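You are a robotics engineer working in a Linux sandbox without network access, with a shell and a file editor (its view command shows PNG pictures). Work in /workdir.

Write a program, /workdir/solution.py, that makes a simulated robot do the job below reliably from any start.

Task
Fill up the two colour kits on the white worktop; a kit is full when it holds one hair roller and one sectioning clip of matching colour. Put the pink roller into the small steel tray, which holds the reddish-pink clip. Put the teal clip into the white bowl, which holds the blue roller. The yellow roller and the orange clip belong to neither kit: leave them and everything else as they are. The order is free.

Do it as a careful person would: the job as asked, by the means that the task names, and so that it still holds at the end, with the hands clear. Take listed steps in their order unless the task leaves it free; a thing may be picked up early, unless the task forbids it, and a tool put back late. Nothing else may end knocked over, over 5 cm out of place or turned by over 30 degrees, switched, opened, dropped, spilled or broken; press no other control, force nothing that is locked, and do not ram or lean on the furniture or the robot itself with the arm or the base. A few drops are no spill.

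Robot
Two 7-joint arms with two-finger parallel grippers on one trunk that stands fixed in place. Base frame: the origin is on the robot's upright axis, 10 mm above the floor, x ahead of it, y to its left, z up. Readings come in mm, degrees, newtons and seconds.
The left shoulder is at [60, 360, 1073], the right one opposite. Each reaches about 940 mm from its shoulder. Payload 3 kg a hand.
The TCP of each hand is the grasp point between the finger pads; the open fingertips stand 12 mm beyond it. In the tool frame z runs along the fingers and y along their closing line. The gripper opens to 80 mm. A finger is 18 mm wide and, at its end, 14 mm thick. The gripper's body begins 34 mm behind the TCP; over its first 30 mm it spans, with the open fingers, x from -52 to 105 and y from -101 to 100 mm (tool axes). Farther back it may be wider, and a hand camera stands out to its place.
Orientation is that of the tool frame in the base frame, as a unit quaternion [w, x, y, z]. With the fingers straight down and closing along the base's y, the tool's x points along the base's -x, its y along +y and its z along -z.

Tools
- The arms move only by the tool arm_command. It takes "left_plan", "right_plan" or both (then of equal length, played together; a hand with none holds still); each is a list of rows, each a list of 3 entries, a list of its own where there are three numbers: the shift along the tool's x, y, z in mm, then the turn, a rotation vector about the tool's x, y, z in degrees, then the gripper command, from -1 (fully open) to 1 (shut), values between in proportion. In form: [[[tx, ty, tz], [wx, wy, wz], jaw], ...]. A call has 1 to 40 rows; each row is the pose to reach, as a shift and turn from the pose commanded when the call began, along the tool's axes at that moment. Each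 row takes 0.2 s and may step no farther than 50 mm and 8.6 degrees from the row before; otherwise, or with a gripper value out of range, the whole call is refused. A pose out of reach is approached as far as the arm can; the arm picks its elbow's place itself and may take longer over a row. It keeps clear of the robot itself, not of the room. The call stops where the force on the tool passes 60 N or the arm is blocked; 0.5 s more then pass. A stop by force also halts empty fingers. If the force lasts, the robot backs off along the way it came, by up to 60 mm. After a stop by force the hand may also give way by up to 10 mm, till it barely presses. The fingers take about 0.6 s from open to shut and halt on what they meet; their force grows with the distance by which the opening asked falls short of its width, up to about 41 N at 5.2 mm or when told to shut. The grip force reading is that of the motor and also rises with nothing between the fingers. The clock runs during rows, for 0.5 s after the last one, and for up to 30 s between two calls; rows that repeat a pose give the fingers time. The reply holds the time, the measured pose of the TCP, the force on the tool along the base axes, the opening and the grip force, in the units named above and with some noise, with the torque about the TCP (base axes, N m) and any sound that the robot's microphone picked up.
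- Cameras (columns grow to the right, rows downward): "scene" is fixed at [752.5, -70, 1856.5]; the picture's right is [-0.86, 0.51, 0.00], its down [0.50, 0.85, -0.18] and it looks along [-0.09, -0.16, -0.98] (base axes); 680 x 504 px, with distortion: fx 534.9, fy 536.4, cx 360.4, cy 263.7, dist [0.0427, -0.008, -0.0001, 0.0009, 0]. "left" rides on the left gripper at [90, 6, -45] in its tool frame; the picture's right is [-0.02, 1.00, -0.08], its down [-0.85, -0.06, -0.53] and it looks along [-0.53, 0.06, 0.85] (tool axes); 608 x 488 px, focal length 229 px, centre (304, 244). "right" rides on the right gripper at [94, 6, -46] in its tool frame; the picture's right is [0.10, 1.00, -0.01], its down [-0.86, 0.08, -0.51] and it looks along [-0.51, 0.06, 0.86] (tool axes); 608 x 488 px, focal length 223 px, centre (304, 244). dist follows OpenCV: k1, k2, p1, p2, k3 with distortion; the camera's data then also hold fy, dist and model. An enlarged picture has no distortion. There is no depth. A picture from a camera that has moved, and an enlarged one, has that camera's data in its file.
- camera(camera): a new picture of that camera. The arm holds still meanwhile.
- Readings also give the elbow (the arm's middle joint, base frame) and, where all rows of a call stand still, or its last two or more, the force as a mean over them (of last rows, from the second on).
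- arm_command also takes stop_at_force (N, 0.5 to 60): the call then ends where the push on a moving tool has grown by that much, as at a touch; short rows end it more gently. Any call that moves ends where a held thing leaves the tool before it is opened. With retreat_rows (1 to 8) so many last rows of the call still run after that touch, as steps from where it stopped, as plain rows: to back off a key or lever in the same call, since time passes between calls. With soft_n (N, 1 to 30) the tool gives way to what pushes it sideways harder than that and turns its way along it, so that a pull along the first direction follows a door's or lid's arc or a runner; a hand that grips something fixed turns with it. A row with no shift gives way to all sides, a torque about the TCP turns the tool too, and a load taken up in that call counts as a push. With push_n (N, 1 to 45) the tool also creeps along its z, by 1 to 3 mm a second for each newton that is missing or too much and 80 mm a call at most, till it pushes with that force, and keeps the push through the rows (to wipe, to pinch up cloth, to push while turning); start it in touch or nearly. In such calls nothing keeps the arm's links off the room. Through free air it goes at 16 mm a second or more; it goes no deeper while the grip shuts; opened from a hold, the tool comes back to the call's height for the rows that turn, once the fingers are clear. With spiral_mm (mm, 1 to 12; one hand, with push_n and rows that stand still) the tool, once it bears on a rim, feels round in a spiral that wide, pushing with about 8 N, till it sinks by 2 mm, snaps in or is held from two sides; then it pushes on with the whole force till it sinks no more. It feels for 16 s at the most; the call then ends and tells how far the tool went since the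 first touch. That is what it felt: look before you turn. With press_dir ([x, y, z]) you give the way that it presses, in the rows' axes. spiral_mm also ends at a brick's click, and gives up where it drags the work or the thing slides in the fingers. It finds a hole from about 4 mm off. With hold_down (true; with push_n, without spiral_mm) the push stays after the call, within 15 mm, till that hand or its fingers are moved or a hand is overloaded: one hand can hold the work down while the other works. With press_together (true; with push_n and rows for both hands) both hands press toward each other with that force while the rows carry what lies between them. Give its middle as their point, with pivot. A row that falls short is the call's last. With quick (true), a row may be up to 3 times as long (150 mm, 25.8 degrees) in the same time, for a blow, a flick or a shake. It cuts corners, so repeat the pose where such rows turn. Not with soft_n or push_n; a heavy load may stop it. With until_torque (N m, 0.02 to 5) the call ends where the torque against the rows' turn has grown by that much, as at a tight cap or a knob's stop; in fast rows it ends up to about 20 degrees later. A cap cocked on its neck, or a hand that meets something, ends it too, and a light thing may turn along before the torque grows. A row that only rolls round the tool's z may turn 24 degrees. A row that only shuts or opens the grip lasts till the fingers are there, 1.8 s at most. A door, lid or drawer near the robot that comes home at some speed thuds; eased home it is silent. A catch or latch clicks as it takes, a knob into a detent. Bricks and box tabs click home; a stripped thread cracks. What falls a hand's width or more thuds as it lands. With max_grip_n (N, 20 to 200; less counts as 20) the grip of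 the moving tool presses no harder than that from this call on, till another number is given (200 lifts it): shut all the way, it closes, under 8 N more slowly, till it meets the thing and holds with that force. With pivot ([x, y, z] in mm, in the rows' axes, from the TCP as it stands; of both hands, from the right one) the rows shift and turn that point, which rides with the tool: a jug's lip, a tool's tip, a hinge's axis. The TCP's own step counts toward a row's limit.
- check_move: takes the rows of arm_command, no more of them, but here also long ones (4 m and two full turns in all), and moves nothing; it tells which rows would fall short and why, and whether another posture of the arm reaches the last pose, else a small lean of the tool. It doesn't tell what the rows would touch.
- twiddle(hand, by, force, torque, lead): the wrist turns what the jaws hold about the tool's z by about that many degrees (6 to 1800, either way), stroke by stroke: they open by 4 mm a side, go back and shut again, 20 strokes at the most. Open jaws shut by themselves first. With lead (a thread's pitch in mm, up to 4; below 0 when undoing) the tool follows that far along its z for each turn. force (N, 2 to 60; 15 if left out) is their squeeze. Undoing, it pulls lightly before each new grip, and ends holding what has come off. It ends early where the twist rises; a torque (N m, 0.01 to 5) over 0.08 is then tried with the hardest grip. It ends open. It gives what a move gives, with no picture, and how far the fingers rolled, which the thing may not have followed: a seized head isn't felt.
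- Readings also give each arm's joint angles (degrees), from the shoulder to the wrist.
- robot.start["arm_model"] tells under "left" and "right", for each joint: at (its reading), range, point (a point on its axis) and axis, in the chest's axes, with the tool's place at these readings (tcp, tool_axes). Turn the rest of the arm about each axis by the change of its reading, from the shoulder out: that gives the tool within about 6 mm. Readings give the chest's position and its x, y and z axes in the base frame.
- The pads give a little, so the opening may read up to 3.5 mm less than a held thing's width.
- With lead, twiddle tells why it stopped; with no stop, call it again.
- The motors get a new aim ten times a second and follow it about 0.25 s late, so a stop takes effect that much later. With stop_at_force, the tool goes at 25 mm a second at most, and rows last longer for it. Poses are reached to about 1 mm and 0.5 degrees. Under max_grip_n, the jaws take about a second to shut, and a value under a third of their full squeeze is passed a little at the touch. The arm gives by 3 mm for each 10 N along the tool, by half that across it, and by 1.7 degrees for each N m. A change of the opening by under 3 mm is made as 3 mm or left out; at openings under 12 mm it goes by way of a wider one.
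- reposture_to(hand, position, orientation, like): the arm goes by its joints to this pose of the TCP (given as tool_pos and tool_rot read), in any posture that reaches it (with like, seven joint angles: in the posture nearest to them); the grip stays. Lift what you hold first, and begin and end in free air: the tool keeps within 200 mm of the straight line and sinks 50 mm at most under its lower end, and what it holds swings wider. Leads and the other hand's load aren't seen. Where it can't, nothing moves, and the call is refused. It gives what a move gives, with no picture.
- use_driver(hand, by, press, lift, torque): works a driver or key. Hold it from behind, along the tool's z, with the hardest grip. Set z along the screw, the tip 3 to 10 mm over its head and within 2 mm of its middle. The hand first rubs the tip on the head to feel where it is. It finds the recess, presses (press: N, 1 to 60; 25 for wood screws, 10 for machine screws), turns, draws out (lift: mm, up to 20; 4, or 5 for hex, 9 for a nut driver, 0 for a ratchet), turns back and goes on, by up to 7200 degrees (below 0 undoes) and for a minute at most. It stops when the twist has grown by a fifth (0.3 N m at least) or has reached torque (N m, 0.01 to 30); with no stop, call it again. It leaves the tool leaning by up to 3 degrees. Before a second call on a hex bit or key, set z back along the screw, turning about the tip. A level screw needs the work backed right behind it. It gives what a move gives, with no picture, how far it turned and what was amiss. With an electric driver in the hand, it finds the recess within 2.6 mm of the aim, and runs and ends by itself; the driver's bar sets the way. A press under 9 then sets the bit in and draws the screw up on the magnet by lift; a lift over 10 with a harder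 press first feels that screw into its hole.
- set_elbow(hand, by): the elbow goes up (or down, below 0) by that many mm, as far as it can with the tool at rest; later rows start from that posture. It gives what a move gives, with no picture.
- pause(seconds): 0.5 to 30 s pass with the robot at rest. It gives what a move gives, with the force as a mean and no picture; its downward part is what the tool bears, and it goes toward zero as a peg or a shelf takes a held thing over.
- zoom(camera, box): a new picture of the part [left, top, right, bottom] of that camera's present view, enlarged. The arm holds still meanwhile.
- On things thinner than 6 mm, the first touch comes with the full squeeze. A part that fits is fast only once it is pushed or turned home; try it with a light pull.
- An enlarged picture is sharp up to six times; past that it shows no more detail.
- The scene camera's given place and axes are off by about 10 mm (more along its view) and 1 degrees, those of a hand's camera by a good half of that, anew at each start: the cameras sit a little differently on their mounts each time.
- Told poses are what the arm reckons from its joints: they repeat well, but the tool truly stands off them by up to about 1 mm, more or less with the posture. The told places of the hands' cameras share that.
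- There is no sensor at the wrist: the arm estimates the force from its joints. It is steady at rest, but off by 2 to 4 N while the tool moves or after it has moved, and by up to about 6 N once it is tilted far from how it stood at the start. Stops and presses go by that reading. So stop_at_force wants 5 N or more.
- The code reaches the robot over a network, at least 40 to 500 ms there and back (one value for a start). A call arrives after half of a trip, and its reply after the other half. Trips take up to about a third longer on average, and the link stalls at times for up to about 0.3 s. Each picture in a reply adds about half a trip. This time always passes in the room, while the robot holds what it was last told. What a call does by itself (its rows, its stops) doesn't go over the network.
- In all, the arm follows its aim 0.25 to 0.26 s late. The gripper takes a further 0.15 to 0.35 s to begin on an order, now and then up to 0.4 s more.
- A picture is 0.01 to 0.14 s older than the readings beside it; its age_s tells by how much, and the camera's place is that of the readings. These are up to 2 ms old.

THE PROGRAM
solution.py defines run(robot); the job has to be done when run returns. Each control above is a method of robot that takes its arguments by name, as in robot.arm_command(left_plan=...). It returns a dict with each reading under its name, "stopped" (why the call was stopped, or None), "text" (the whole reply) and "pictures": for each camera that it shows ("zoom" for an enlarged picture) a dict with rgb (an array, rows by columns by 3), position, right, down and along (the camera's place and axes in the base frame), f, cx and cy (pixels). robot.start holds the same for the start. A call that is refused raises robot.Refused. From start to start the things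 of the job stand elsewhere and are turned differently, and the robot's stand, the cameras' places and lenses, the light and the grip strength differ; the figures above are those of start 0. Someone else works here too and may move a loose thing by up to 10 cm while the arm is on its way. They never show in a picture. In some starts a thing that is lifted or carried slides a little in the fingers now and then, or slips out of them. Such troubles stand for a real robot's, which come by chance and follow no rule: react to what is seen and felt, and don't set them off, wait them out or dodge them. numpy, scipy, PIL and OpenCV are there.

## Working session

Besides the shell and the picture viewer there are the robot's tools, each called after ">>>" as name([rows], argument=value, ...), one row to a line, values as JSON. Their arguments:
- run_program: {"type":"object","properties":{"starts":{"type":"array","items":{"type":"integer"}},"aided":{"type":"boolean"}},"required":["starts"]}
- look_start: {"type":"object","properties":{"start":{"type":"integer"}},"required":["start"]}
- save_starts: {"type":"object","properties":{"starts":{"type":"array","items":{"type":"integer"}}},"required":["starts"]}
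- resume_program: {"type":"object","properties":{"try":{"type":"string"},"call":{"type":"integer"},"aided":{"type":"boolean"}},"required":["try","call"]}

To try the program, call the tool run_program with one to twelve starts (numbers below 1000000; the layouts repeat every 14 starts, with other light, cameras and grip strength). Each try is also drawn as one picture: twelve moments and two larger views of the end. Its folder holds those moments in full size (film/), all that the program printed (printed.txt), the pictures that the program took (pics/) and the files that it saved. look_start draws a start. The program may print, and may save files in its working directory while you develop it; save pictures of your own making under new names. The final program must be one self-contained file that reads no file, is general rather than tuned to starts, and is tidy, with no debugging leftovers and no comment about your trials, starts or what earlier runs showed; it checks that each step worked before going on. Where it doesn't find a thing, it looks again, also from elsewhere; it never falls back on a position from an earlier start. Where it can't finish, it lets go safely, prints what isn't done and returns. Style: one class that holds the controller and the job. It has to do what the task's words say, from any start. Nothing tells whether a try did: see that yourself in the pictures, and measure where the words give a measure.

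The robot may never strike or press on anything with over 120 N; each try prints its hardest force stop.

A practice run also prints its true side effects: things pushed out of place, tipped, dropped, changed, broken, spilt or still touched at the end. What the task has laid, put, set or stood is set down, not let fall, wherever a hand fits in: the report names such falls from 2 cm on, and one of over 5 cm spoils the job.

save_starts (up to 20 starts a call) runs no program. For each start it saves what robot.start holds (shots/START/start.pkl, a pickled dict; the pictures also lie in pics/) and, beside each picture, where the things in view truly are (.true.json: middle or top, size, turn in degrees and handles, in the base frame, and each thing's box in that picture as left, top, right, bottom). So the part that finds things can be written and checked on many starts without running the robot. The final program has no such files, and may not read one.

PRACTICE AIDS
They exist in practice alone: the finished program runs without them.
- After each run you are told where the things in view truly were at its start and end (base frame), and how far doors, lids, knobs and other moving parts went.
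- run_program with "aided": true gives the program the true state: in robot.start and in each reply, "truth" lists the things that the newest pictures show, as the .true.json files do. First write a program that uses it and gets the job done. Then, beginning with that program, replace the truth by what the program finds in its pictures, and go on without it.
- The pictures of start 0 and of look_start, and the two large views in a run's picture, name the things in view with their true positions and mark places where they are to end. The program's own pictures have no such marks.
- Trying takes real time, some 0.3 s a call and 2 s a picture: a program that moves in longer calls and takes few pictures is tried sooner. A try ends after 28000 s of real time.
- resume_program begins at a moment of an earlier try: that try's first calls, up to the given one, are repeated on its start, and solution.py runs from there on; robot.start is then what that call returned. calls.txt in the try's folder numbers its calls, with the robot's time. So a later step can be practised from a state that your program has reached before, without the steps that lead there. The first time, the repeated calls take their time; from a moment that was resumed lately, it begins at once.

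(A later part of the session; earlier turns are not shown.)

```bash
cd /workdir && wc -l dev/core.py && cmp dev/core.py solution.py; cat dev/core.py | sed -n 1,520p
```

```text
1276 dev/core.py
"""Fill two colour kits: the pink roller goes into the steel tray, the teal clip into the white bowl.

The cameras are first calibrated against each other on the grain of the worktop. Shape models are
then fitted to the pictures, and each grasp is chosen together with its set-down so that the hand
is in reach and clear of everything. Lengths are in mm, angles in degrees, poses are 4 x 4 matrices.
"""
from collections import namedtuple
from contextlib import suppress
from functools import lru_cache
from itertools import combinations, product

import cv2
import numpy as np
from scipy.ndimage import map_coordinates
from scipy.optimize import least_squares, minimize
from scipy.spatial.transform import Rotation

View = namedtuple("View", "camera pose focal centre grey hsv seen")
Grid = namedtuple("Grid", "origin step size")
Shape = namedtuple("Shape", "parts skin core shell stances rolls")
Kind = namedtuple("Kind", "shape hue spread faintest heights")
Match = namedtuple("Match", "pose score weight")
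Choice = namedtuple("Choice", "cost pose opening")
Load = namedtuple("Load", "name hand grip width home")
Relief = namedtuple("Relief", "grid tight wide occupied")

UP = np.array([0.0, 0.0, 1.0])


# ---------------------------------------------------------------- geometry

def frame(shift=(0, 0, 0), turn=(0, 0, 0)):
    """The pose with this position and this rotation vector."""
    pose = np.eye(4)
    pose[:3, :3] = Rotation.from_rotvec(turn, degrees=True).as_matrix()
    pose[:3, 3] = shift
    return pose


def nudged(pose, shift=(0, 0, 0), turn=(0, 0, 0)):
    """The pose shifted along the base axes and turned about its own origin."""
    return frame(pose[:3, 3] + shift, turn) @ frame(-pose[:3, 3]) @ pose


def carried(poses, points):
    """Points given in one pose, or in each of many, in the parent frame."""
    return points @ np.swapaxes(poses[..., :3, :3], -1, -2) + poses[..., None, :3, 3]


def turn_of(pose):
    return Rotation.from_matrix(pose[:3, :3]).as_rotvec(degrees=True)


def length(vectors):
    return np.linalg.norm(vectors, axis=-1)


def unit(vectors):
    return vectors / np.maximum(length(vectors), 1e-9)[..., None]


def circle(radius, z, count=24):
    angle = np.linspace(0, 2 * np.pi, count, endpoint=False)
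    return np.c_[radius * np.cos(angle), radius * np.sin(angle), np.full(count, z)]


def oblong(x0, x1, y0, y1, z):
    return np.array([[x0, y0, z], [x1, y0, z], [x1, y1, z], [x0, y1, z]], float)


def skin_of(parts, step):
    """Points all over the surface of parts, each a list of cross-sections with matching corners."""
    points = []
    for part in parts:
        sections = [0 * part[0] + part[0].mean(0), *part, 0 * part[-1] + part[-1].mean(0)]
        for first, second in zip(sections, sections[1:]):
            for loop in np.linspace(first, second, int(length(second - first).max() / step) + 2)[1:]:
                for a, b in zip(loop, np.roll(loop, 1, axis=0)):
                    points.extend(np.linspace(a, b, int(length(b - a) / step) + 1, endpoint=False))
    return np.unique(np.round(points, 2), axis=0)


def grid_over(middle, half, step):
    half = np.broadcast_to(half, 2)
    return Grid(np.asarray(middle[:2]) - half, step, tuple(int(2 * h / step) + 1 for h in half))


def cells_of(grid, points):
    """Rows and columns of the cells under the points."""
    cells = np.rint((points[..., :2] - grid.origin) / grid.step).astype(int)
    return np.clip(cells[..., 0], 0, grid.size[0] - 1), np.clip(cells[..., 1], 0, grid.size[1] - 1)


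# ---------------------------------------------------------------- the things

def cylinder_shape(radius, half):
    """A cylinder along its x axis, which may lie or stand."""
    def sections(r, places, count):
        return [circle(r, x, count)[:, [2, 0, 1]] for x in places]

    parts = [sections(radius, (-half, half), 32)]
    core = np.vstack(sections(0.65 * radius, np.linspace(-0.85, 0.85, 5) * half, 6))
    shell = np.vstack(sections(radius + 5, np.linspace(-0.8, 0.8, 4) * half, 8)
                      + sections(0.6 * radius, (-half - 6, half + 6), 6))
    stances = [frame(turn=(0, 90, 0))] + [frame(turn=(0, 0, yaw)) for yaw in range(0, 180, 15)]
    return Shape(parts, skin_of(parts, 2), core, shell, np.array(stances), (0,))


def clip_shape():
    """A sectioning clip: its tip toward -x, its two handles toward +x, its hinge along z."""
    def section(x, y0, y1):
        return oblong(y0, y1, -6.5, 6.5, x)[:, [2, 0, 1]]

    parts = [[section(x, -y, y) for x, y in ((-53.5, 2.6), (-38, 4.2), (-20, 5.5), (20, 6.3))]]
    parts += [[section(20, 3.3 * s, 6.3 * s), section(53, 10.5 * s, 13.5 * s)] for s in (-1, 1)]
    core = [(x, 0, z) for x in range(-48, 25, 8) for z in (-2, 2)]
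    core += [(x, s * 0.225 * x, 0) for x in (30, 40, 50) for s in (-1, 1)]
    shell = [(x, s * (11 + max(0.08 * x, 0.17 * x)), 0) for x in range(-50, 51, 10) for s in (-1, 1)]
    shell += [(-60, 0, 0), (50, 0, 0), (58, 0, 0)]
    stances = [frame(turn=(0, 0, yaw)) @ frame(turn=(0, slope, 0))
               for yaw in range(0, 360, 8) for slope in (0, 18, -18, 36, -36)]
    return Shape(parts, skin_of(parts, 2), np.array(core), np.array(shell), np.array(stances), (0, 90))


def tray_loop(inset, z):
    """The tray's rounded outline, so far inside its outer edge."""
    arc = circle(14 - inset, z, 20)
    corners = ((41, 26, 0), (-41, 26, 0), (-41, -26, 0), (41, -26, 0))
    return np.vstack([np.roll(arc, -5 * k, axis=0)[:6] + corner for k, corner in enumerate(corners)])


ROLLER, CLIP, TRAY, BOWL = "pink roller", "teal clip", "steel tray", "white bowl"
KITS = {ROLLER: (TRAY, "pink clip"), CLIP: (BOWL, "blue roller")}
CLIP_SHAPE = clip_shape()
KINDS = {
    "pink clip": Kind(CLIP_SHAPE, 345, 24, 0.3, (3, 45)),
    "orange clip": Kind(CLIP_SHAPE, 26, 15, 0.2, (3, 20)),
    "blue roller": Kind(cylinder_shape(16.7, 31.5), 210, 20, 0.15, (14, 40)),
    "yellow roller": Kind(cylinder_shape(20.7, 31.5), 54, 16, 0.2, (16, 36)),
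    "bottle cap": Kind(cylinder_shape(17.5, 9), 336, 24, 0.2, (138, 168)),
    ROLLER: Kind(cylinder_shape(12.7, 31.5), 338, 28, 0.3, (4, 75)),
    CLIP: Kind(CLIP_SHAPE, 181, 22, 0.15, (3, 75)),
}
RIMS = {
    TRAY: [tray_loop(2.4, 19.5)],
    BOWL: [circle(66, 60, 72)],
    "jug": [circle(50, 2, 48), circle(56, 145, 48)],
}
BOWL_PROFILE = ((42, 0), (68, 60), (64, 60), (60, 40), (57, 30), (53, 20), (48, 10), (39, 4))
WALLS = {TRAY: [tray_loop(*ring) for ring in ((6, 0), (0, 20), (2, 20), (9, 6))],
         BOWL: [circle(*ring, 48) for ring in BOWL_PROFILE]}
SKINS = {name: kind.shape.skin for name, kind in KINDS.items()}
SKINS[TRAY] = skin_of([WALLS[TRAY]], 1.5)
SKINS[BOWL] = SKINS["black bowl"] = skin_of([WALLS[BOWL]], 2)
SKINS["bottle"] = skin_of([[circle(31, 130), circle(18, 150)]], 2)
SKINS["jug"] = skin_of([[circle(66, 144), circle(66, 146)]], 2)
WORK_MIDDLE, WORK_HALF = (780, 0), (330, 560)
USUAL_WORKTOP = 905


# ---------------------------------------------------------------- pictures

def blurred(image, sigma):
    return cv2.GaussianBlur(image, (0, 0), sigma)


def camera_pose(picture):
    pose = frame(picture["position"])
    pose[:3, :3] = np.c_[picture["right"], picture["down"], picture["along"]]
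    return pose


def make_view(camera, picture):
    """A picture with its told pose, its log brightness and its colours balanced on the white things."""
    rgb = np.asarray(picture["rgb"], np.float32)
    smooth = blurred(rgb, 0.9) + 1
    top = smooth.max(axis=2)
    pale = (top < 245) & (smooth.min(axis=2) > 0.7 * top)
    whites = smooth[pale & (top >= np.median(top[pale]))] if pale.any() else np.full((1, 3), 255.0)
    smooth /= np.median(whites / whites.mean(axis=1, keepdims=True), axis=0) * np.median(whites)
    return View(camera, camera_pose(picture), picture["f"], np.array([picture["cx"], picture["cy"]]) - 0.5,
                np.log(blurred(rgb.mean(axis=2), 0.6) + 8), cv2.cvtColor(smooth, cv2.COLOR_RGB2HSV),
                np.ones(top.shape, np.float32))


def project(view, points):
    local = (points - view.pose[:3, 3]) @ view.pose[:3, :3]
    return local[..., :2] / np.maximum(local[..., 2:], 1) * view.focal + view.centre


def pixel_size(view, point):
    return max((point - view.pose[:3, 3]) @ view.pose[:3, 2], 1) / view.focal


def fill_hull(image, pixels, value):
    hull = cv2.convexHull(np.rint(np.clip(pixels, -20000, 20000) * 8).astype(np.int32))
    cv2.fillConvexPoly(image, hull, value, shift=3)


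def masked(view, solids):
    """The view without what lies behind these convex solids or above the horizon."""
    rows, columns = np.indices(view.seen.shape)
    rays = np.dstack([columns - view.centre[0], rows - view.centre[1], np.full(rows.shape, view.focal)])
    seen = view.seen * (unit(rays) @ view.pose[2, :3] < -0.1)
    for points in solids:
        ahead = points[(points - view.pose[:3, 3]) @ view.pose[:3, 2] > 8]
        if len(ahead) > 2:
            fill_hull(seen, project(view, ahead), 0)
    return view._replace(seen=cv2.erode(seen, np.ones((7, 7), np.uint8), borderValue=0))


def resampled(view, image, corner, across, down, size):
    """The image as it falls on a flat raster in space, given by its corner and its two steps."""
    lens = np.array([[view.focal, 0, view.centre[0]], [0, view.focal, view.centre[1]], [0, 0, 1]])
    warp = lens @ view.pose[:3, :3].T @ np.c_[across, down, corner - view.pose[:3, 3]]
    return cv2.warpPerspective(image, warp, size[::-1], flags=cv2.INTER_LINEAR | cv2.WARP_INVERSE_MAP)


def levelled(view, image, grid, z):
    return resampled(view, image, np.r_[grid.origin, z], (0, grid.step, 0), (grid.step, 0, 0), grid.size)


def colour_mask(view, kind):
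    """How strongly each pixel shows the thing's colour."""
    hue, saturation, value = cv2.split(view.hsv)
    near = np.abs((hue - kind.hue + 180) % 360 - 180) < kind.spread
    return saturation * value * (near & (saturation > 0.13))


def hue_error(kind, views, pose):
    """By how much the views show a thing off its usual hue."""
    errors = [0]
    for view in views:
        pixels = project(view, carried(pose, kind.shape.skin))
        columns, rows = np.rint(pixels[sampled(view.seen, pixels) > 0.9]).astype(int).T
        hue, saturation, _ = view.hsv[rows, columns].T
        errors.extend(hue[(saturation > 0.2) & (np.abs(hue - kind.hue) < kind.spread)] - kind.hue)
    return np.median(errors)


def unobstructed(views, things, names):
    """The views without the places where the named things show; of a vessel, only its outer wall."""
    clear = []
    for view in views:
        seen = view.seen.copy()
        for name in things.keys() & names:
            cover = np.zeros(seen.shape, np.uint8)
            for part in [WALLS[name]] if name in WALLS else KINDS[name].shape.parts:
                fill_hull(cover, project(view, carried(things[name], np.vstack(part))), 1)
            if name in WALLS:
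                fill_hull(cover, project(view, carried(things[name], RIMS[name][0])), 0)
            seen *= 1 - cv2.dilate(cover, np.ones((5, 5), np.uint8))
        clear.append(view._replace(seen=seen))
    return clear


# ---------------------------------------------------------------- calibration

def grain_pairs(views, z, reach):
    """Patches of the worktop's grain found in two views: both indices and both rays, camera axes."""
    grid, half = grid_over(WORK_MIDDLE, (290, 430), 1), 22
    grains, valid = [], []
    for view in views:
        flat = levelled(view, view.grey, grid, z)
        grain = blurred(flat, 1) - blurred(flat, 3.5)
        grains.append(grain / np.sqrt(blurred(grain * grain, 5) + 0.002 ** 2))
        valid.append(cv2.erode(levelled(view, view.seen, grid, z), np.ones((2 * half + 9,) * 2)) > 0.9)
    edge, pairs = half + reach, []
    spots = list(product(*(range(edge, n - edge, 2 * half) for n in grid.size)))
    for (a, b), (i, j) in product(combinations(range(len(views)), 2), spots):
        if not (valid[a][i, j] and valid[b][i, j]) or np.allclose(views[a].pose, views[b].pose):
            continue
        score = cv2.matchTemplate(grains[b][i - edge:i + edge, j - edge:j + edge],
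                                  grains[a][i - half:i + half, j - half:j + half], cv2.TM_CCOEFF_NORMED)
        p, q = np.unravel_index(score.argmax(), score.shape)
        peak = score[p, q]
        if peak < 0.35 or min(p, q) == 0 or max(p, q) == 2 * reach:
            continue
        fine = [(after - before) / (4 * peak - 2 * after - 2 * before + 1e-9)
                for before, after in (score[[p - 1, p + 1], q], score[p, [q - 1, q + 1]])]
        score[max(p - 3, 0):p + 4, max(q - 3, 0):q + 4] = 0
        if score.max() < 0.65 * peak:
            here = np.r_[grid.origin + (i, j), z]
            there = here + (p + fine[0] - reach, q + fine[1] - reach, 0)
            pairs.append([a, b, *((here - views[a].pose[:3, 3]) @ views[a].pose[:3, :3]),
                          *((there - views[b].pose[:3, 3]) @ views[b].pose[:3, :3])])
    return np.array(pairs).reshape(-1, 8)


def calibrate(views, guess):
    """How each camera really sits on its mount, and the worktop's height; None if the views disagree."""
    spread = np.array([10, 10, 20, 1, 1, 1] + [5, 5, 5, 0.6, 0.6, 0.6] * 2 + [30])

    def unpack(x):
        x = x * spread
        mounts = {camera: frame(x[6 * k:6 * k + 3], x[6 * k + 3:6 * k + 6])
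                  for k, camera in enumerate(("scene", "left", "right"))}
        return mounts, guess + x[18]

    def misses(x, pairs):
        mounts, z = unpack(x)
        poses = np.array([view.pose @ mounts[view.camera] for view in views])
        spots = []
        for index, rays in ((pairs[:, 0], pairs[:, 2:5]), (pairs[:, 1], pairs[:, 5:8])):
            pose = poses[index.astype(int)]
            ray = np.einsum("nij,nj->ni", pose[:, :3, :3], rays)
            spots.append(pose[:, :2, 3] + ray[:, :2] * (z - pose[:, 2, 3:]) / ray[:, 2:])
        return np.r_[(spots[0] - spots[1]).ravel(), x]

    x = np.zeros(len(spread))
    for reach in (50, 7):
        mounts, z = unpack(x)
        pairs = grain_pairs([view._replace(pose=view.pose @ mounts[view.camera]) for view in views], z, reach)
        if len(pairs) < 30:
            return None
        for loss, scale in (("soft_l1", 2), ("cauchy", 0.7)):
            x = least_squares(misses, x, args=(pairs,), loss=loss, f_scale=scale, max_nfev=60).x
    return unpack(x) if np.median(np.abs(misses(x, pairs))) < 1 else None


# ---------------------------------------------------------------- finding things

def close_up(view, mask, point, kind):
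    """A small view aimed at the point, its colour mask, and the signed distance to the mask's edge."""
    distance = length(point - view.pose[:3, 3])
    along = unit(point - view.pose[:3, 3])
    across = unit(np.cross(view.pose[:3, 1], along))
    down = np.cross(along, across)
    step = np.clip(0.7 * pixel_size(view, point), 0.4, 0.8)
    middle = int((length(kind.shape.skin).max() + 35) / step)
    raster = (point - middle * step * (across + down), step * across, step * down, (2 * middle + 1,) * 2)
    colour = resampled(view, mask, *raster)
    strongest = cv2.dilate(blurred(colour, 1.5 / step), np.ones((int(36 / step),) * 2, np.uint8))
    inside = (colour > np.maximum(kind.faintest * strongest, 0.025)).astype(np.uint8)
    inside = cv2.morphologyEx(inside, cv2.MORPH_CLOSE, np.ones((2 * int(2 / step) + 1,) * 2, np.uint8))
    for contour in cv2.findContours(inside, cv2.RETR_LIST, cv2.CHAIN_APPROX_SIMPLE)[0]:
        if cv2.contourArea(contour) * step ** 2 < 900:
            cv2.drawContours(inside, [contour], 0, 1, cv2.FILLED)
    gap = cv2.distanceTransform(1 - inside, cv2.DIST_L2, 5) - cv2.distanceTransform(inside, cv2.DIST_L2, 5)
    gap = blurred(np.clip((gap - 0.5 * np.sign(gap)) * step, -30, 30), 1)
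    pose = view.pose.copy()
    pose[:3, :3] = np.c_[across, down, along]
    small = view._replace(pose=pose, focal=distance / step, centre=np.full(2, middle),
                          seen=resampled(view, view.seen, *raster))
    return small, inside, gap


def sampled(image, pixels):
    return map_coordinates(image, pixels.T[::-1], order=1, mode="nearest")


def silhouette(view, shape, pose):
    """The shape's area in the view, the seen points of its outline, and what share of it they are."""
    area = np.zeros(view.seen.shape, np.uint8)
    for part in shape.parts:
        fill_hull(area, project(view, carried(pose, np.vstack(part))), 1)
    pixels = project(view, carried(pose, shape.skin))
    depth = sampled(cv2.distanceTransform(area, cv2.DIST_L2, 3), pixels)
    outer = np.flatnonzero(depth < 1.6)
    outer = outer[np.argsort(depth[outer])]
    outer = outer[np.unique(pixels[outer] // 5 @ (1, 10000), return_index=True)[1]]
    seen = sampled(view.seen, pixels[outer]) > 0.9
    return area, shape.skin[outer[seen]], seen.sum() / max(len(seen), 1)


def fit(kind, views, start, freedom, masks=None):
    """Move a shape from a starting pose till its outline lies on the edge of its colour in the views.

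    The columns of freedom are the motions allowed (shift, turn), each as large as is to be expected.
    """
    masks = masks or [colour_mask(view, kind) for view in views]
    shots = [close_up(view, mask, start[:3, 3], kind) for view, mask in zip(views, masks)
             if unit(start[:3, 3] - view.pose[:3, 3]) @ view.pose[:3, 2] > 0.3]
    shots = [shot for shot in shots if shot[0].seen.any()]

    def pose_at(x):
        return nudged(start, *np.split(freedom @ x, 2))

    def misses(x, outlines):
        pose = pose_at(x)
        return np.concatenate([x] + [sampled(gap, project(view, carried(pose, outline)))
                                     for (view, _, gap), outline in zip(shots, outlines)])

    x = np.zeros(freedom.shape[1])
    for scale in (3, 1.5, 0.7):
        outlines = [silhouette(view, kind.shape, pose_at(x))[1] for view, _, _ in shots]
        for _ in range(6):
            miss = misses(x, outlines)
            slope = np.array([(misses(x + 0.02 * e, outlines) - miss) / 0.02 for e in np.eye(len(x))])
            weight = 1 / (1 + (miss / scale) ** 2)
            weight[:len(x)] = 1
            x -= np.linalg.solve(slope * weight @ slope.T, slope * weight @ miss)
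    pose, total, weight = pose_at(x), 0, 0
    for view, inside, gap in shots:
        area, outline, share = silhouette(view, kind.shape, pose)
        if len(outline):
            cover = (area * view.seen * inside).sum() / max((area * view.seen).sum(), 1)
            total += share * cover * np.mean(np.abs(sampled(gap, project(view, carried(pose, outline)))) < 1.8)
            weight += share
    return Match(pose, total / max(weight, 0.2), weight)


def evidence(match):
    """A match's score, marked down where little of the thing is in sight."""
    return match.score * match.weight / (match.weight + 0.5)


def find(kind, views, table):
    """Search the worktop for a coloured thing: the views vote on where it is, the best spots are fitted."""
    grid, shape = grid_over(WORK_MIDDLE, WORK_HALF, 3), kind.shape
    levels = table + np.arange(kind.heights[0] - 18, kind.heights[1] + 24, grid.step)
    masks = [colour_mask(view, kind) for view in views]
    layers = [np.dstack([blurred(np.minimum(mask / 0.12, 1), 1) * view.seen, view.seen])
              for view, mask in zip(views, masks)]
    sums = np.array([sum(levelled(view, layer, grid, z) for view, layer in zip(views, layers)) for z in levels])
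    votes = (sums[..., 0] / (sums[..., 1] + 0.5)) ** 2
    cells = np.argwhere(votes > 0.15)
    cells = cells[cells.sum(axis=1) % 2 == 0]
    spots = np.c_[grid.origin + cells[:, 1:] * grid.step, levels[cells[:, 0]]]
    spots = spots[(spots[:, 2] >= table + kind.heights[0]) & (spots[:, 2] <= table + kind.heights[1])]

    def vote(offsets):
        points = spots[:, None] + offsets
        level = np.clip(np.rint((points[..., 2] - levels[0]) / grid.step).astype(int), 0, len(levels) - 1)
        return votes[(level, *cells_of(grid, points))].mean(axis=1)

    spots = spots[np.argsort(2 * vote(circle(36, 0, 12)) - vote(circle(3, 0, 4)))[:3000]]
    scores = np.array([vote(carried(stance, shape.core)) - vote(carried(stance, shape.shell))
                       for stance in shape.stances])
    best = Match(None, 0, 0)
    for _ in range(6):
        if not scores.size or scores.max() < 0.05 or evidence(best) > 0.7:
            break
        stance, spot = np.unravel_index(scores.argmax(), scores.shape)
        pose = frame(spots[spot]) @ shape.stances[stance]
        for roll in shape.rolls:
            match = fit(kind, views, pose @ frame(turn=(roll, 0, 0)), np.diag([4, 4, 3, 8, 8, 8]), masks)
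            best, pose = max(best, match, key=evidence), match.pose
        alike = shape.stances[:, :3, 0] @ shape.stances[stance, :3, 0] > 0.9
        distances = length(spots - spots[spot])
        scores[np.ix_(alike, distances < 20)] = 0
        scores[:, distances < 60] *= 0.8
    return best


def likeness(kind, first, second, pose):
    """How alike two views show the thing's colour, in the part of the first where this pose puts it."""
    area = silhouette(first, kind.shape, pose)[0] * first.seen * second.seen > 0
    masks = [colour_mask(view, kind) for view in (first, second)]
    a, b = [(blurred(mask, 1) - blurred(mask, 5))[area] for mask in masks]
    return a @ b / (length(a) * length(b) + 1e-6 * (len(a) + 1))


def edge_field(views, grid, z):
    """Where the views agree on an edge at height z, as a complex number of twice its normal's angle."""
    total, count = 0, 0
    for view in views:
        flat = levelled(view, view.grey, grid, z)
        seen = cv2.erode(levelled(view, view.seen, grid, z), np.ones((5, 5), np.uint8))
        slope = (cv2.Sobel(flat, -1, 0, 1) + 1j * cv2.Sobel(flat, -1, 1, 0)) / (8 * grid.step)
        power = np.abs(slope) ** 2
        total = total + seen * slope ** 2 / (0.5 * power + blurred(power, 3 / grid.step) + 0.006 ** 2)
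        count = count + seen
    return total / (count + 0.5), count


def rim_points(loop):
    """Evenly spaced points of a closed outline, and the factors that pick its edges from an edge field."""
    closed = np.vstack([loop, loop[:1]]) @ (1, 1j, 0)
    way = np.r_[0, np.cumsum(np.abs(np.diff(closed)))]
    points = np.interp(np.linspace(0, way[-1], 160, endpoint=False), way, closed)
    return points, -np.exp(-2j * np.angle(np.roll(points, 1) - np.roll(points, -1)))


def fit_rims(rims, views, start):
    """Slide and turn a vessel on the worktop till its rims lie on edges in the views."""
    grid = grid_over(start[:2, 3], 90, 0.8)
    fields = [(*edge_field(views, grid, start[2, 3] + rim[0, 2]), *rim_points(rim)) for rim in rims]

    def match_at(x):
        pose = nudged(start, (x[0], x[1], 0), (0, 0, x[2]))
        spin, scores, weights = pose[0, 0] + 1j * pose[1, 0], [], []
        for field, count, points, factors in fields:
            cells = (points * spin + (pose[:2, 3] - grid.origin) @ (1, 1j)) / grid.step
            pixels = np.c_[cells.imag, cells.real]
            scores.append((sampled(field, pixels) * factors / spin ** 2).real)
            weights.append(sampled(count, pixels))
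        return Match(pose, np.mean(scores) / max(np.minimum(weights, 1).mean(), 0.2), np.mean(weights))

    x = max(product(range(-3, 4), range(-3, 4), (-3, -1.5, 0, 1.5, 3)), key=lambda x: match_at(x).score)
    simplex = x + 0.7 * np.vstack([np.zeros(3), np.eye(3)])
    return match_at(minimize(lambda x: -match_at(x).score, x, method="Nelder-Mead",
                             options={"initial_simplex": simplex, "xatol": 0.05}).x)


def find_rims(rims, views, table, yaws=(0,), taken=()):
    """Search the worktop for a vessel with these rims, away from the poses that others have taken."""
    grid, half = grid_over(WORK_MIDDLE, WORK_HALF, 2), 36
    scores = np.zeros((len(yaws), *grid.size))
    for rim in rims:
        field = edge_field(views, grid, table + rim[0, 2])[0]
        points, factors = rim_points(rim)
        for score, spin in zip(scores, np.exp(1j * np.radians(yaws))):
            cells = points * spin / grid.step + half * (1 + 1j)
            kernel = np.zeros((2 * half + 1,) * 2, complex)
            np.add.at(kernel, (np.rint(cells.real).astype(int), np.rint(cells.imag).astype(int)), factors / spin ** 2)
            score += cv2.filter2D(field.real, -1, kernel.real, borderType=cv2.BORDER_CONSTANT)
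            score -= cv2.filter2D(field.imag, -1, kernel.imag, borderType=cv2.BORDER_CONSTANT)
    spots = grid.origin + np.moveaxis(np.indices(grid.size), 0, -1) * grid.step
    for pose in taken:
        scores[:, length(spots - pose[:2, 3]) < 95] = 0
    yaw, row, column = np.unravel_index(scores.argmax(), scores.shape)
    return fit_rims(rims, views, frame(np.r_[spots[row, column], table], (0, 0, yaws[yaw])))


def brightness(views, bowl):
    """How much lighter than its surroundings a bowl's inside looks, as a logarithm."""
    contrasts = []
    for view in views:
        inner, outer = (project(view, carried(bowl, ring)) for ring in (circle(50, 60), circle(130, 0)))
```

View /workdir/runs/028_start36/film.png

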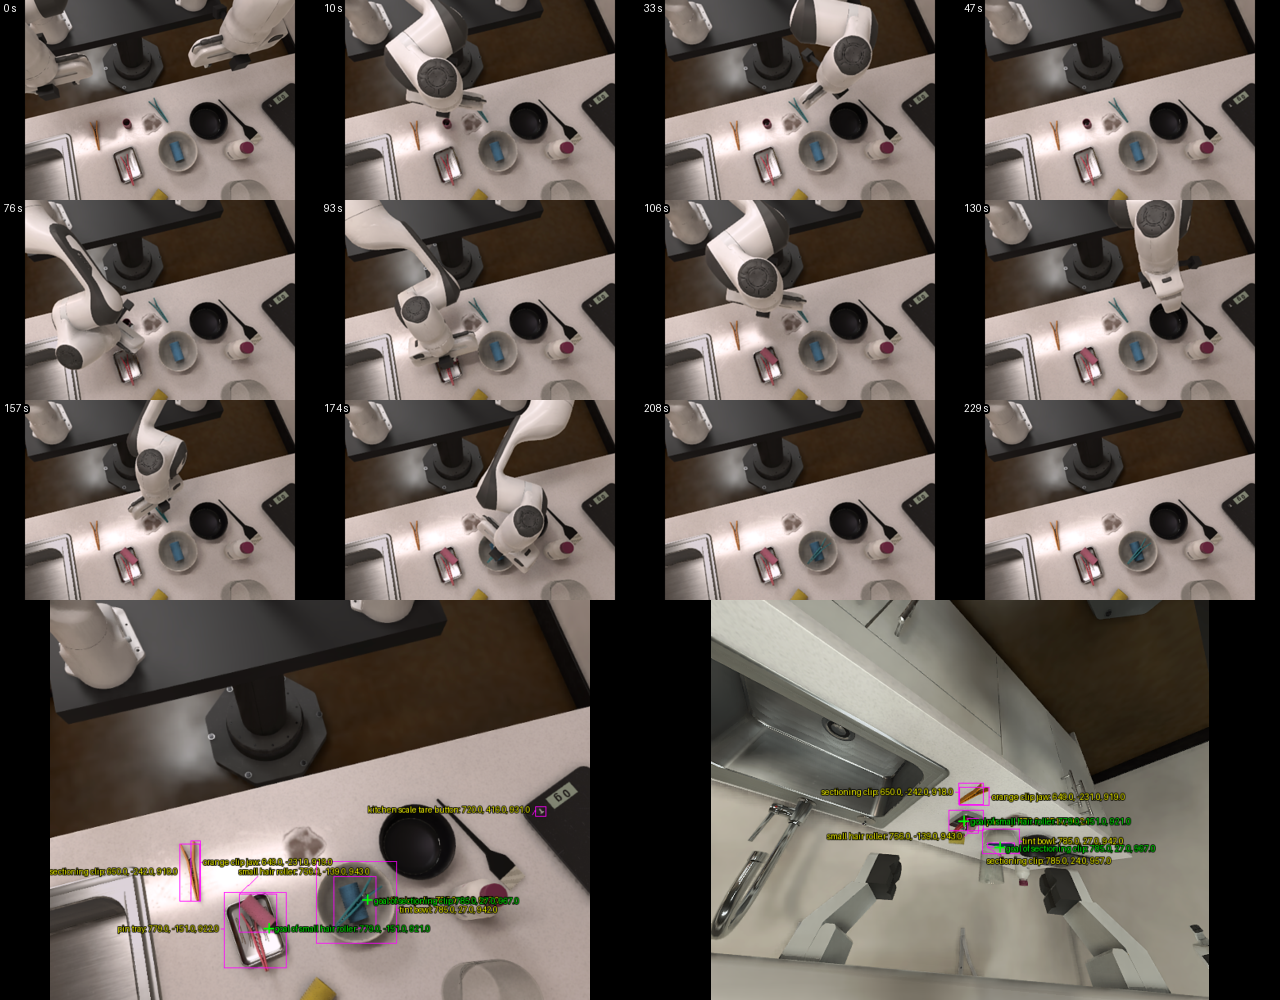

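```bash
cd /workdir && sed -n 520,900p dev/core.py
```

```text
        inner, outer = (project(view, carried(bowl, ring)) for ring in (circle(50, 60), circle(130, 0)))
        inner, outer = inner[sampled(view.seen, inner) > 0.9], outer[sampled(view.seen, outer) > 0.9]
        if len(inner) and len(outer):
            contrasts.append(np.median(sampled(view.grey, inner)) - np.median(sampled(view.grey, outer)))
    return np.median(contrasts or [0])


def find_all(views, table):
    """The poses of all the known things that the views show."""
    things, bowls = {}, []
    tray = find_rims(RIMS[TRAY], views, table, range(0, 180, 4))
    if tray.score > 0.42:
        things[TRAY] = tray.pose
    for _ in range(2):
        bowl = find_rims(RIMS[BOWL], views, table, taken=bowls)
        bowls.append(bowl.pose)
        if bowl.score > 0.28:
            things.setdefault(BOWL if brightness(views, bowl.pose) > -0.6 else "black bowl", bowl.pose)
    clear = unobstructed(views, things, WALLS)
    for name, kind in KINDS.items():
        match = find(kind, unobstructed(clear, things, KITS[name][1:]) if name in KITS else clear, table)
        if evidence(match) > (0.35 if name in KITS else 0.25):
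            things[name] = settled(name, match.pose, table) if name in KITS else match.pose
    if "bottle cap" in things:
        things["bottle"] = frame(np.r_[things["bottle cap"][:2, 3], table])
    jug = find_rims(RIMS["jug"], views, table, taken=things.values())
    if jug.score > 0.16:
        things["jug"] = jug.pose
    return things


# ---------------------------------------------------------------- the hand

def finger_parts(opening):
    return [[oblong(-w, w, s * opening / 2, s * (opening / 2 + thick), z)
             for w, thick, z in ((9, 14, 12), (10.5, 26, -26), (10.5, 26, -34))] for s in (-1, 1)]


PALM = [oblong(-20, 20, -101, 101, -34), oblong(-30, 30, -104, 104, -100)]
BACK_BOX = [oblong(-52, -20, -25, 25, z) for z in (-34, -80)]
CAMERA_BOX = [oblong(76, 106, -14, 26, -34), oblong(72, 120, -14, 26, -58), oblong(30, 110, -14, 26, -85)]
WRIST = [circle(90, -105), circle(140, -165)]
BODY_PARTS = [PALM, BACK_BOX, CAMERA_BOX, WRIST]
BODY_SOLIDS = [skin_of([part], 14) for part in BODY_PARTS[:3]] + [skin_of([WRIST], 30)]
BODY_POINTS = np.vstack(BODY_SOLIDS)
JOINT_BALL = np.vstack([circle(65, -75, 8), circle(100, 0, 12), circle(65, 75, 8)])
SIDES = {"right": -1, "left": 1}
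DOWN = frame(turn=(0, 180, 0))
OPEN, SHUT = 80, 0
NO_CHOICE = Choice(np.inf, None, None)

# Places of the right hand as x, y, z, lean about x, lean about y, yaw; the left hand mirrors them.
REST = (400, -430, 1180, 11, -16, 35)
REST_JOINTS = [8, -51, -20, 148, -3, 66, -42]
LOOKOUTS = ((590, -230, 1170, 0, -12, 10), (620, -90, 1140, 0, 8, -25), (640, -120, 1170, -10, -10, 90),
            (650, -60, 1150, 0, -32, 180), (600, -200, 1130, 0, -28, 135))


def tool_pose(place):
    return frame(place[:3], (place[3], place[4], 0)) @ frame(turn=(0, 0, place[5])) @ DOWN


def mirrored(hand, place):
    flip = -SIDES[hand]
    return tool_pose(np.multiply(place, (1, flip, 1, flip, 1, flip)))


def loose(width):
    """The opening that lets a thing of this width go."""
    return round(min(max(width + 8, 22), OPEN))


def way_up(pose):
    """Straight up, as far as that keeps a thing midway between the fingers."""
    return unit(UP - pose[2, 1] * pose[:3, 1])


def over(values, limit):
    return np.maximum(values - limit, 0)


def posture(shoulder, side, poses):
    """For tool poses: the wrist's place, its bend, and how far its roll is from mid-range."""
    along = poses[..., :3, 2]
    wrist = flange = poses[..., :3, 3] - 207 * along
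    for _ in range(3):
        reach = wrist - shoulder
        span = length(reach)
        fold = np.arccos(np.clip((393 ** 2 + span ** 2 - 327 ** 2) / (2 * 393 * span), -1, 1))
        pitch = (np.arcsin(reach[..., 2] / span) - fold - np.radians(12))[..., None]
        forearm = unit(reach * (1, 1, 0)) * np.cos(pitch) + UP * np.sin(pitch)
        inline = np.sum(forearm * along, axis=-1)
        back = unit(inline[..., None] * along - forearm)
        wrist = flange + 88 * back
    roll = side * np.arctan2(np.sum(back * poses[..., :3, 1], axis=-1), np.sum(back * poses[..., :3, 0], axis=-1))
    return wrist, np.degrees(np.arccos(np.clip(inline, -1, 1))), np.abs((np.degrees(roll) + 225) % 360 - 180)


def strain(shoulder, side, poses):
    """How awkward each tool pose is for the arm; infinite where it is out of reach."""
    wrist, bend, roll = posture(shoulder, side, poses)
    span = length(wrist - shoulder)
    lean = np.degrees(np.arccos(np.clip(-poses[..., 2, 2], -1, 1)))
    cost = ((lean / 45) ** 2 + (over(span, 670) / 25) ** 2 + (over(roll, 130) / 20) ** 2
            + (over(25, bend) / 10) ** 2)
    return np.where((lean < 44) & (span > 330) & (span < 704) & (roll < 155) & (bend > 10), cost, np.inf)


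# ---------------------------------------------------------------- planning

def relief_of(things, table):
    """Maps of the things: their heights, tight for the fingers and widened for the hand, and their feet."""
    grid = grid_over(WORK_MIDDLE, np.add(WORK_HALF, 120), 1)
    heights, feet = np.full(grid.size, table, np.float32), np.zeros(grid.size, np.uint8)
    for name, pose in things.items():
        points = carried(pose, SKINS[name])
        np.maximum.at(heights, cells_of(grid, points), points[:, 2])
        feet[cells_of(grid, points[points[:, 2] < table + 16])] = 1
    tight = cv2.morphologyEx(heights, cv2.MORPH_CLOSE, np.ones((3, 3), np.uint8))
    tight = cv2.dilate(tight, cv2.getStructuringElement(cv2.MORPH_CROSS, (3, 3)))
    wide = cv2.dilate(tight, cv2.getStructuringElement(cv2.MORPH_ELLIPSE, (13, 13)))
    for _ in range(12):
        wide = np.maximum(wide, cv2.dilate(wide, cv2.getStructuringElement(cv2.MORPH_ELLIPSE, (5, 5))) - 4)
    return Relief(grid, tight, wide, cv2.dilate(feet, np.ones((3, 3), np.uint8)))


def headroom(grid, heights, poses, points):
    """For each pose, the least height of its points over a height map."""
    points = carried(poses, points)
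    return (points[..., 2] - heights[cells_of(grid, points)]).min(axis=-1)


def overlap(relief, name, poses):
    """For each pose, the share of the thing that is where others stand."""
    return relief.occupied[cells_of(relief.grid, carried(poses, SKINS[name][::4]))].mean(axis=-1)


@lru_cache(maxsize=None)
def finger_points(opening):
    return skin_of(finger_parts(opening), 4)


def crowding(relief, poses):
    """How near the hand's body comes to anything; infinite where it would touch."""
    room = headroom(relief.grid, relief.wide, poses, BODY_POINTS)
    return np.where(room > 3, 4 * (over(18, room) / 15) ** 2 + over(50, room) / 100, np.inf)


def cheapest(costs, judge, opening):
    """The best of many poses. They are judged in batches, in the order of what they cost so far."""
    order, best = np.argsort(costs), NO_CHOICE
    for first in range(0, np.isfinite(costs).sum(), 40):
        batch = order[first:first + 40]
        if costs[batch[0]] >= best.cost:
            break
        extra, poses = judge(batch)
        k = np.argmin(costs[batch] + extra)
        best = min(best, Choice(costs[batch[k]] + extra[k], poses[k], opening), key=lambda c: c.cost)
    return best


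def raised(poses, lifts):
    poses = poses.copy()
    poses[..., 2, 3] += lifts
    return poses


def grips_on(name):
    """Ways to hold the thing: the tool's pose in the thing's axes, the width held, and a cost."""
    def grip(place, lift, spin, tilt):
        return frame((place, 0, lift), (0, 0, spin)) @ frame(turn=(0, tilt, 0)) @ DOWN

    if name == ROLLER:
        across = [(grip(place, 5, 0, tilt), 26, abs(place) / 100)
                  for place in (-19, 0, 19) for tilt in range(-70, 71, 5) if place * tilt > 0 or abs(tilt) < 45]
        return across + [(grip(0, 4, 90, 0), 63, 6)]
    grips = []
    for place, spin, tilt in product((-32, -16, -4, 7), (0, 180), range(-40, 41, 10)):
        lift = np.dot((12, 9), (np.cos(np.radians(tilt)), abs(np.sin(np.radians(tilt))))) - 5
        grips.append((grip(place, lift, spin, tilt), 12, (place / 20) ** 2))
    return grips


@lru_cache(maxsize=None)
def twins_of(name):
    """Turns that leave the thing nearly the same to the fingers, and what each costs."""
    if name == ROLLER:
        twins = [(frame(turn=(spin, 0, 0)) @ frame(turn=(0, 0, flip)), 0)
                 for spin in range(0, 360, 5) for flip in (0, 180)]
    else:
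        twins = [(frame(turn=(face + spin, 0, 0)), (spin / 10) ** 2)
                 for face in range(0, 360, 90) for spin in range(-15, 16, 5)]
    return tuple(np.array(column) for column in zip(*twins))


def choose_grasp(arm, relief, name, pose, grip, width):
    """The best tool pose for taking the thing with this grip. Closing at a skew turns it straight."""
    twins, twin_costs = twins_of(name)
    best = NO_CHOICE
    for skew in (0, 20, -20, 38, -38):
        opening = round((width + 14) / np.cos(np.radians(skew)) + 18 * abs(np.tan(np.radians(skew))))
        if opening > OPEN or best.cost < abs(skew) / 6:
            break
        tools = pose @ twins @ grip
        tools[:, :, :3] = frame(turn=(0, 0, skew)) @ tools[:, :, :3]
        slant = np.abs(tools[:, 2, 1])
        costs = np.where(slant < 0.45, strain(*arm, tools) + twin_costs + abs(skew) / 6 + 30 * slant ** 2, np.inf)

        def judge(batch):
            fingers = finger_points(opening)
            lifts = over(1.2, headroom(relief.grid, relief.tight, tools[batch], fingers))
            poses = raised(tools[batch], lifts)
            extra = crowding(relief, poses) + (lifts / 2.5) ** 2
            extra += headroom(relief.grid, relief.wide, poses, fingers) < 0
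            if skew:
                extra += 5 * (overlap(relief, name, poses @ np.linalg.inv(twins[batch] @ grip)) > 0)
            return np.where(lifts < 5, extra, np.inf), poses

        best = min(best, cheapest(costs, judge, opening), key=lambda c: c.cost)
    return best


def beds_for(name, things, relief):
    """Poses in which the thing may be lowered into its vessel, resting on what is there, and their costs."""
    vessel, skin = things[KITS[name][0]], SKINS[name][::3]
    beds, costs = [], []
    if name == ROLLER:
        for side in (-1, 1):
            lanes = np.array([vessel @ frame((x, side * y, 0)) for x in range(-9, 10, 3) for y in range(22)])
            rests = sum(-headroom(relief.grid, relief.tight, lanes, skin * (1, k, k)) for k in (1, 1.15, 1.3)) / 3
            for slope in range(-35, 36, 5):
                heel = np.array([31.5 * np.sign(slope), 0, -9])
                beds.append(lanes[rests.argmin()] @ frame(heel, (0, slope, 0)) @ frame(-heel))
                costs.append(over(rests.min(), 18) / 3)
    else:
        mate = things.get(KITS[name][1], vessel)
        for yaw, slope in product(range(0, 360, 15), (-10, 0, 10, 20)):
            bed = frame(vessel[:3, 3], (0, 0, yaw)) @ frame((-1.5 - 0.15 * slope, 0, 0), (0, slope, 0))
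            beds.append(bed)
            costs.append(5 * (bed[:3, 0] @ mate[:3, 0]) ** 4 + ((slope - 7) / 15) ** 2)
    beds = np.array(beds)
    return raised(beds, 1 - headroom(relief.grid, relief.tight, beds, skin)), np.array(costs)


def choose_release(arm, relief, name, beds, grip, width):
    """The best tool pose for letting the thing go: as low as the opened fingers allow."""
    (beds, bed_costs), (twins, twin_costs) = beds, twins_of(name)
    opening = loose(width)
    tools = (beds[:, None] @ (twins @ grip)).reshape(-1, 4, 4)
    heights = np.repeat(beds[:, 2, 3] - beds[:, 2, 3].min(), len(twins))
    costs = (bed_costs[:, None] + twin_costs).ravel() + heights / 5
    upright = tools[:, 2, 2] < -0.7
    tools, costs = tools[upright], costs[upright]

    def judge(batch):
        lifts = over(1.5, headroom(relief.grid, relief.tight, tools[batch], finger_points(opening)))
        lifts = np.maximum(lifts, over(6, headroom(relief.grid, relief.wide, tools[batch], BODY_POINTS)))
        poses = raised(tools[batch], lifts)
        return np.where(lifts < 28, crowding(relief, poses) + lifts / 4 + (over(lifts, 12) / 3) ** 2, np.inf), poses

    return cheapest(costs + strain(*arm, tools), judge, opening)


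def way_out(relief, name, pose, tool, opening):
    """The least move that lifts a held thing off the worktop and brings it out from under any rim."""
    moves = np.array([frame(shift) for reach in range(0, 33, 4) for shift in circle(reach, 3)])
    swollen = np.vstack(carried(pose, SKINS[name][::8]) + circle(3, 0, 6)[:, None])
    free = ((headroom(relief.grid, relief.tight, moves, swollen) > -8)
            & (headroom(relief.grid, relief.tight, moves @ tool, finger_points(opening)) > 0)
            & np.isfinite(crowding(relief, moves @ tool)))
    return moves[free.argmax()]


def slideways(name, things, relief):
    """Straight ways, as moves, along which the thing can slide among the others to where a hand fits."""
    pose, ways = things[name], []
    bounds = cv2.convexHull(np.float32([other[:2, 3] for other in things.values()]))
    yaw = np.angle(pose[:2, 0] @ (1, 1j), deg=True)
    grasps = np.array([tool_pose((*(pose[:3, 3] + 10 * UP), 0, 0, yaw + spin)) for spin in (0, 180)])
    for heading in circle(1, 0, 48):
        moves = np.array([frame(heading * distance) for distance in range(0, 151, 6)])
        overlaps = overlap(relief, name, moves @ pose)
        for k, move in enumerate(moves):
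            spot = (move @ pose)[:2, 3].tolist()
            if overlaps[k] > overlaps[0] + 0.02 or cv2.pointPolygonTest(bounds, spot, True) < -20:
                break
            room = headroom(relief.grid, relief.tight, move @ grasps, finger_points(40))
            if k > 3 and np.any((room > 0) & (crowding(relief, move @ grasps) < 1)):
                ways.append(moves[:k + 1])
                break
    return ways


def presses_on(name, pose, relief):
    """Tool poses that set the shut fingertips on the thing, clear of all else, and where on it they press."""
    fingers, skin = finger_points(SHUT), carried(pose, SKINS[name])
    tools = np.array([frame(turn=(0, 0, yaw)) @ frame(turn=(roll, tilt, 0)) @ DOWN for yaw, roll, tilt
                      in product(range(0, 360, 15), range(-20, 21, 10), range(-40, 41, 10))])
    for tool, tips in zip(tools, carried(tools, fingers)):
        tool[:3, 3] = -tips[tips[:, 2] < tips[:, 2].min() + 0.3].mean(axis=0)
    presses, spots = [], []
    for share in (-0.9, -0.65, -0.35, 0, 0.5):
        spot = pose[:3, 3] + share * SKINS[name][:, 0].max() * pose[:3, 0]
        spot[2] = skin[length(skin[:, :2] - spot[:2]) < 10, 2].max()
        poses = frame(spot) @ tools
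        poses = poses[fingertips_clear(relief, poses) & np.isfinite(crowding(relief, poses))]
        presses.extend(poses)
        spots.extend([spot[:2] - pose[:2, 3]] * len(poses))
    return np.reshape(presses, (-1, 4, 4)), np.reshape(spots, (-1, 2))


def fingertips_clear(relief, poses):
    return headroom(relief.grid, relief.tight, poses, finger_points(4)) > 2


def choose_drag(arm, relief, pose, presses, way):
    """The best press for drawing the thing along a way: lengthwise, and at or ahead of its middle."""
    (tools, spots), heading = presses, unit(way[-1, :2, 3])

    def judge(batch):
        poses = way[::2, None] @ tools[batch]
        costs = np.where(fingertips_clear(relief, poses), crowding(relief, poses) + strain(*arm, poses), np.inf)
        return costs.max(axis=0), tools[batch]

    crosswise = 1 - (heading @ pose[:2, 0]) ** 2
    on_corner = np.abs(tools[:, 2, :2]).min(axis=1) > 0.05
    lever = (1.3 * length(spots) - spots @ heading) / 8
    return cheapest(strain(*arm, tools) + len(way) / 5 + 2 * crosswise + 2 * on_corner + lever, judge, SHUT)


def settled(name, pose, table):
    """The pose set exactly on the worktop, if the thing seems to rest on it with one of its faces."""
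    if name == ROLLER:
        faces = [(1, 0, 0), (-1, 0, 0), -pose[2, :3] * (0, 1, 1)]
    else:
        faces = [(0, 0, 1), (0, 0, -1), (-0.1, 1, 0), (-0.1, -1, 0)]
    underside = min(unit(np.array(faces)) @ pose[:3, :3].T, key=lambda normal: normal[2])
    level = nudged(pose, turn=np.degrees(np.cross(UP, underside)))
    gap = carried(level, SKINS[name])[:, 2].min() - table
    flat = underside[2] < -0.98 and abs(level[2, 0] - pose[2, 0]) < 0.06
    return raised(level, -gap) if flat and gap < 4 else pose


def pinched(grip):
    """The grip as it is once the closing fingers have pushed the thing straight and to their middle."""
    held = np.linalg.inv(grip)
    axis = held[:3, 0]
    aim = unit(axis * ((0, 1, 0) if abs(axis[1]) > 0.9 else (1, 0, 1)))
    turn = unit(np.cross(axis, aim)) * np.degrees(np.arccos(min(axis @ aim, 1)))
    pinch = held[:3, 3] - (held[:3, 3] @ axis) * axis
    return np.linalg.inv(frame(pinch * (1, 0, 1), turn) @ frame(-pinch) @ held)


def lies_in(name, vessel, things):
    """Whether the thing is seen with its middle well within the vessel's rim and its foot below it."""
    if not {name, vessel} <= things.keys():
        return False
    local = np.linalg.inv(things[vessel]) @ things[name]
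    foot = carried(local, SKINS[name])[:, 2].min()
    if vessel == TRAY:
        return abs(local[0, 3]) < 42 and abs(local[1, 3]) < 31 and foot < 17
    return length(local[:2, 3]) < 45 and foot < 50


# ---------------------------------------------------------------- the robot and the job

class KitFiller:
    """Drives the robot through the job. A step that goes amiss raises RuntimeError and is tried anew."""

    def __init__(self, robot):
        self.robot = robot
        self.readings = robot.start
        self.lenses = robot.start["pictures"]
        chest = np.array(robot.start["chest position"])
        self.arms = {hand: (chest + robot.start["arm_model"][hand]["point"][0], side)
                     for hand, side in SIDES.items()}
        self.brackets = {hand: np.linalg.inv(self.tool(hand)) @ camera_pose(self.lenses[hand]) for hand in SIDES}
        self.mounts = {camera: np.eye(4) for camera in self.lenses}
        self.tints = dict.fromkeys(self.lenses, 0)
        self.openings = dict.fromkeys(SIDES, OPEN)
        self.table = None
```

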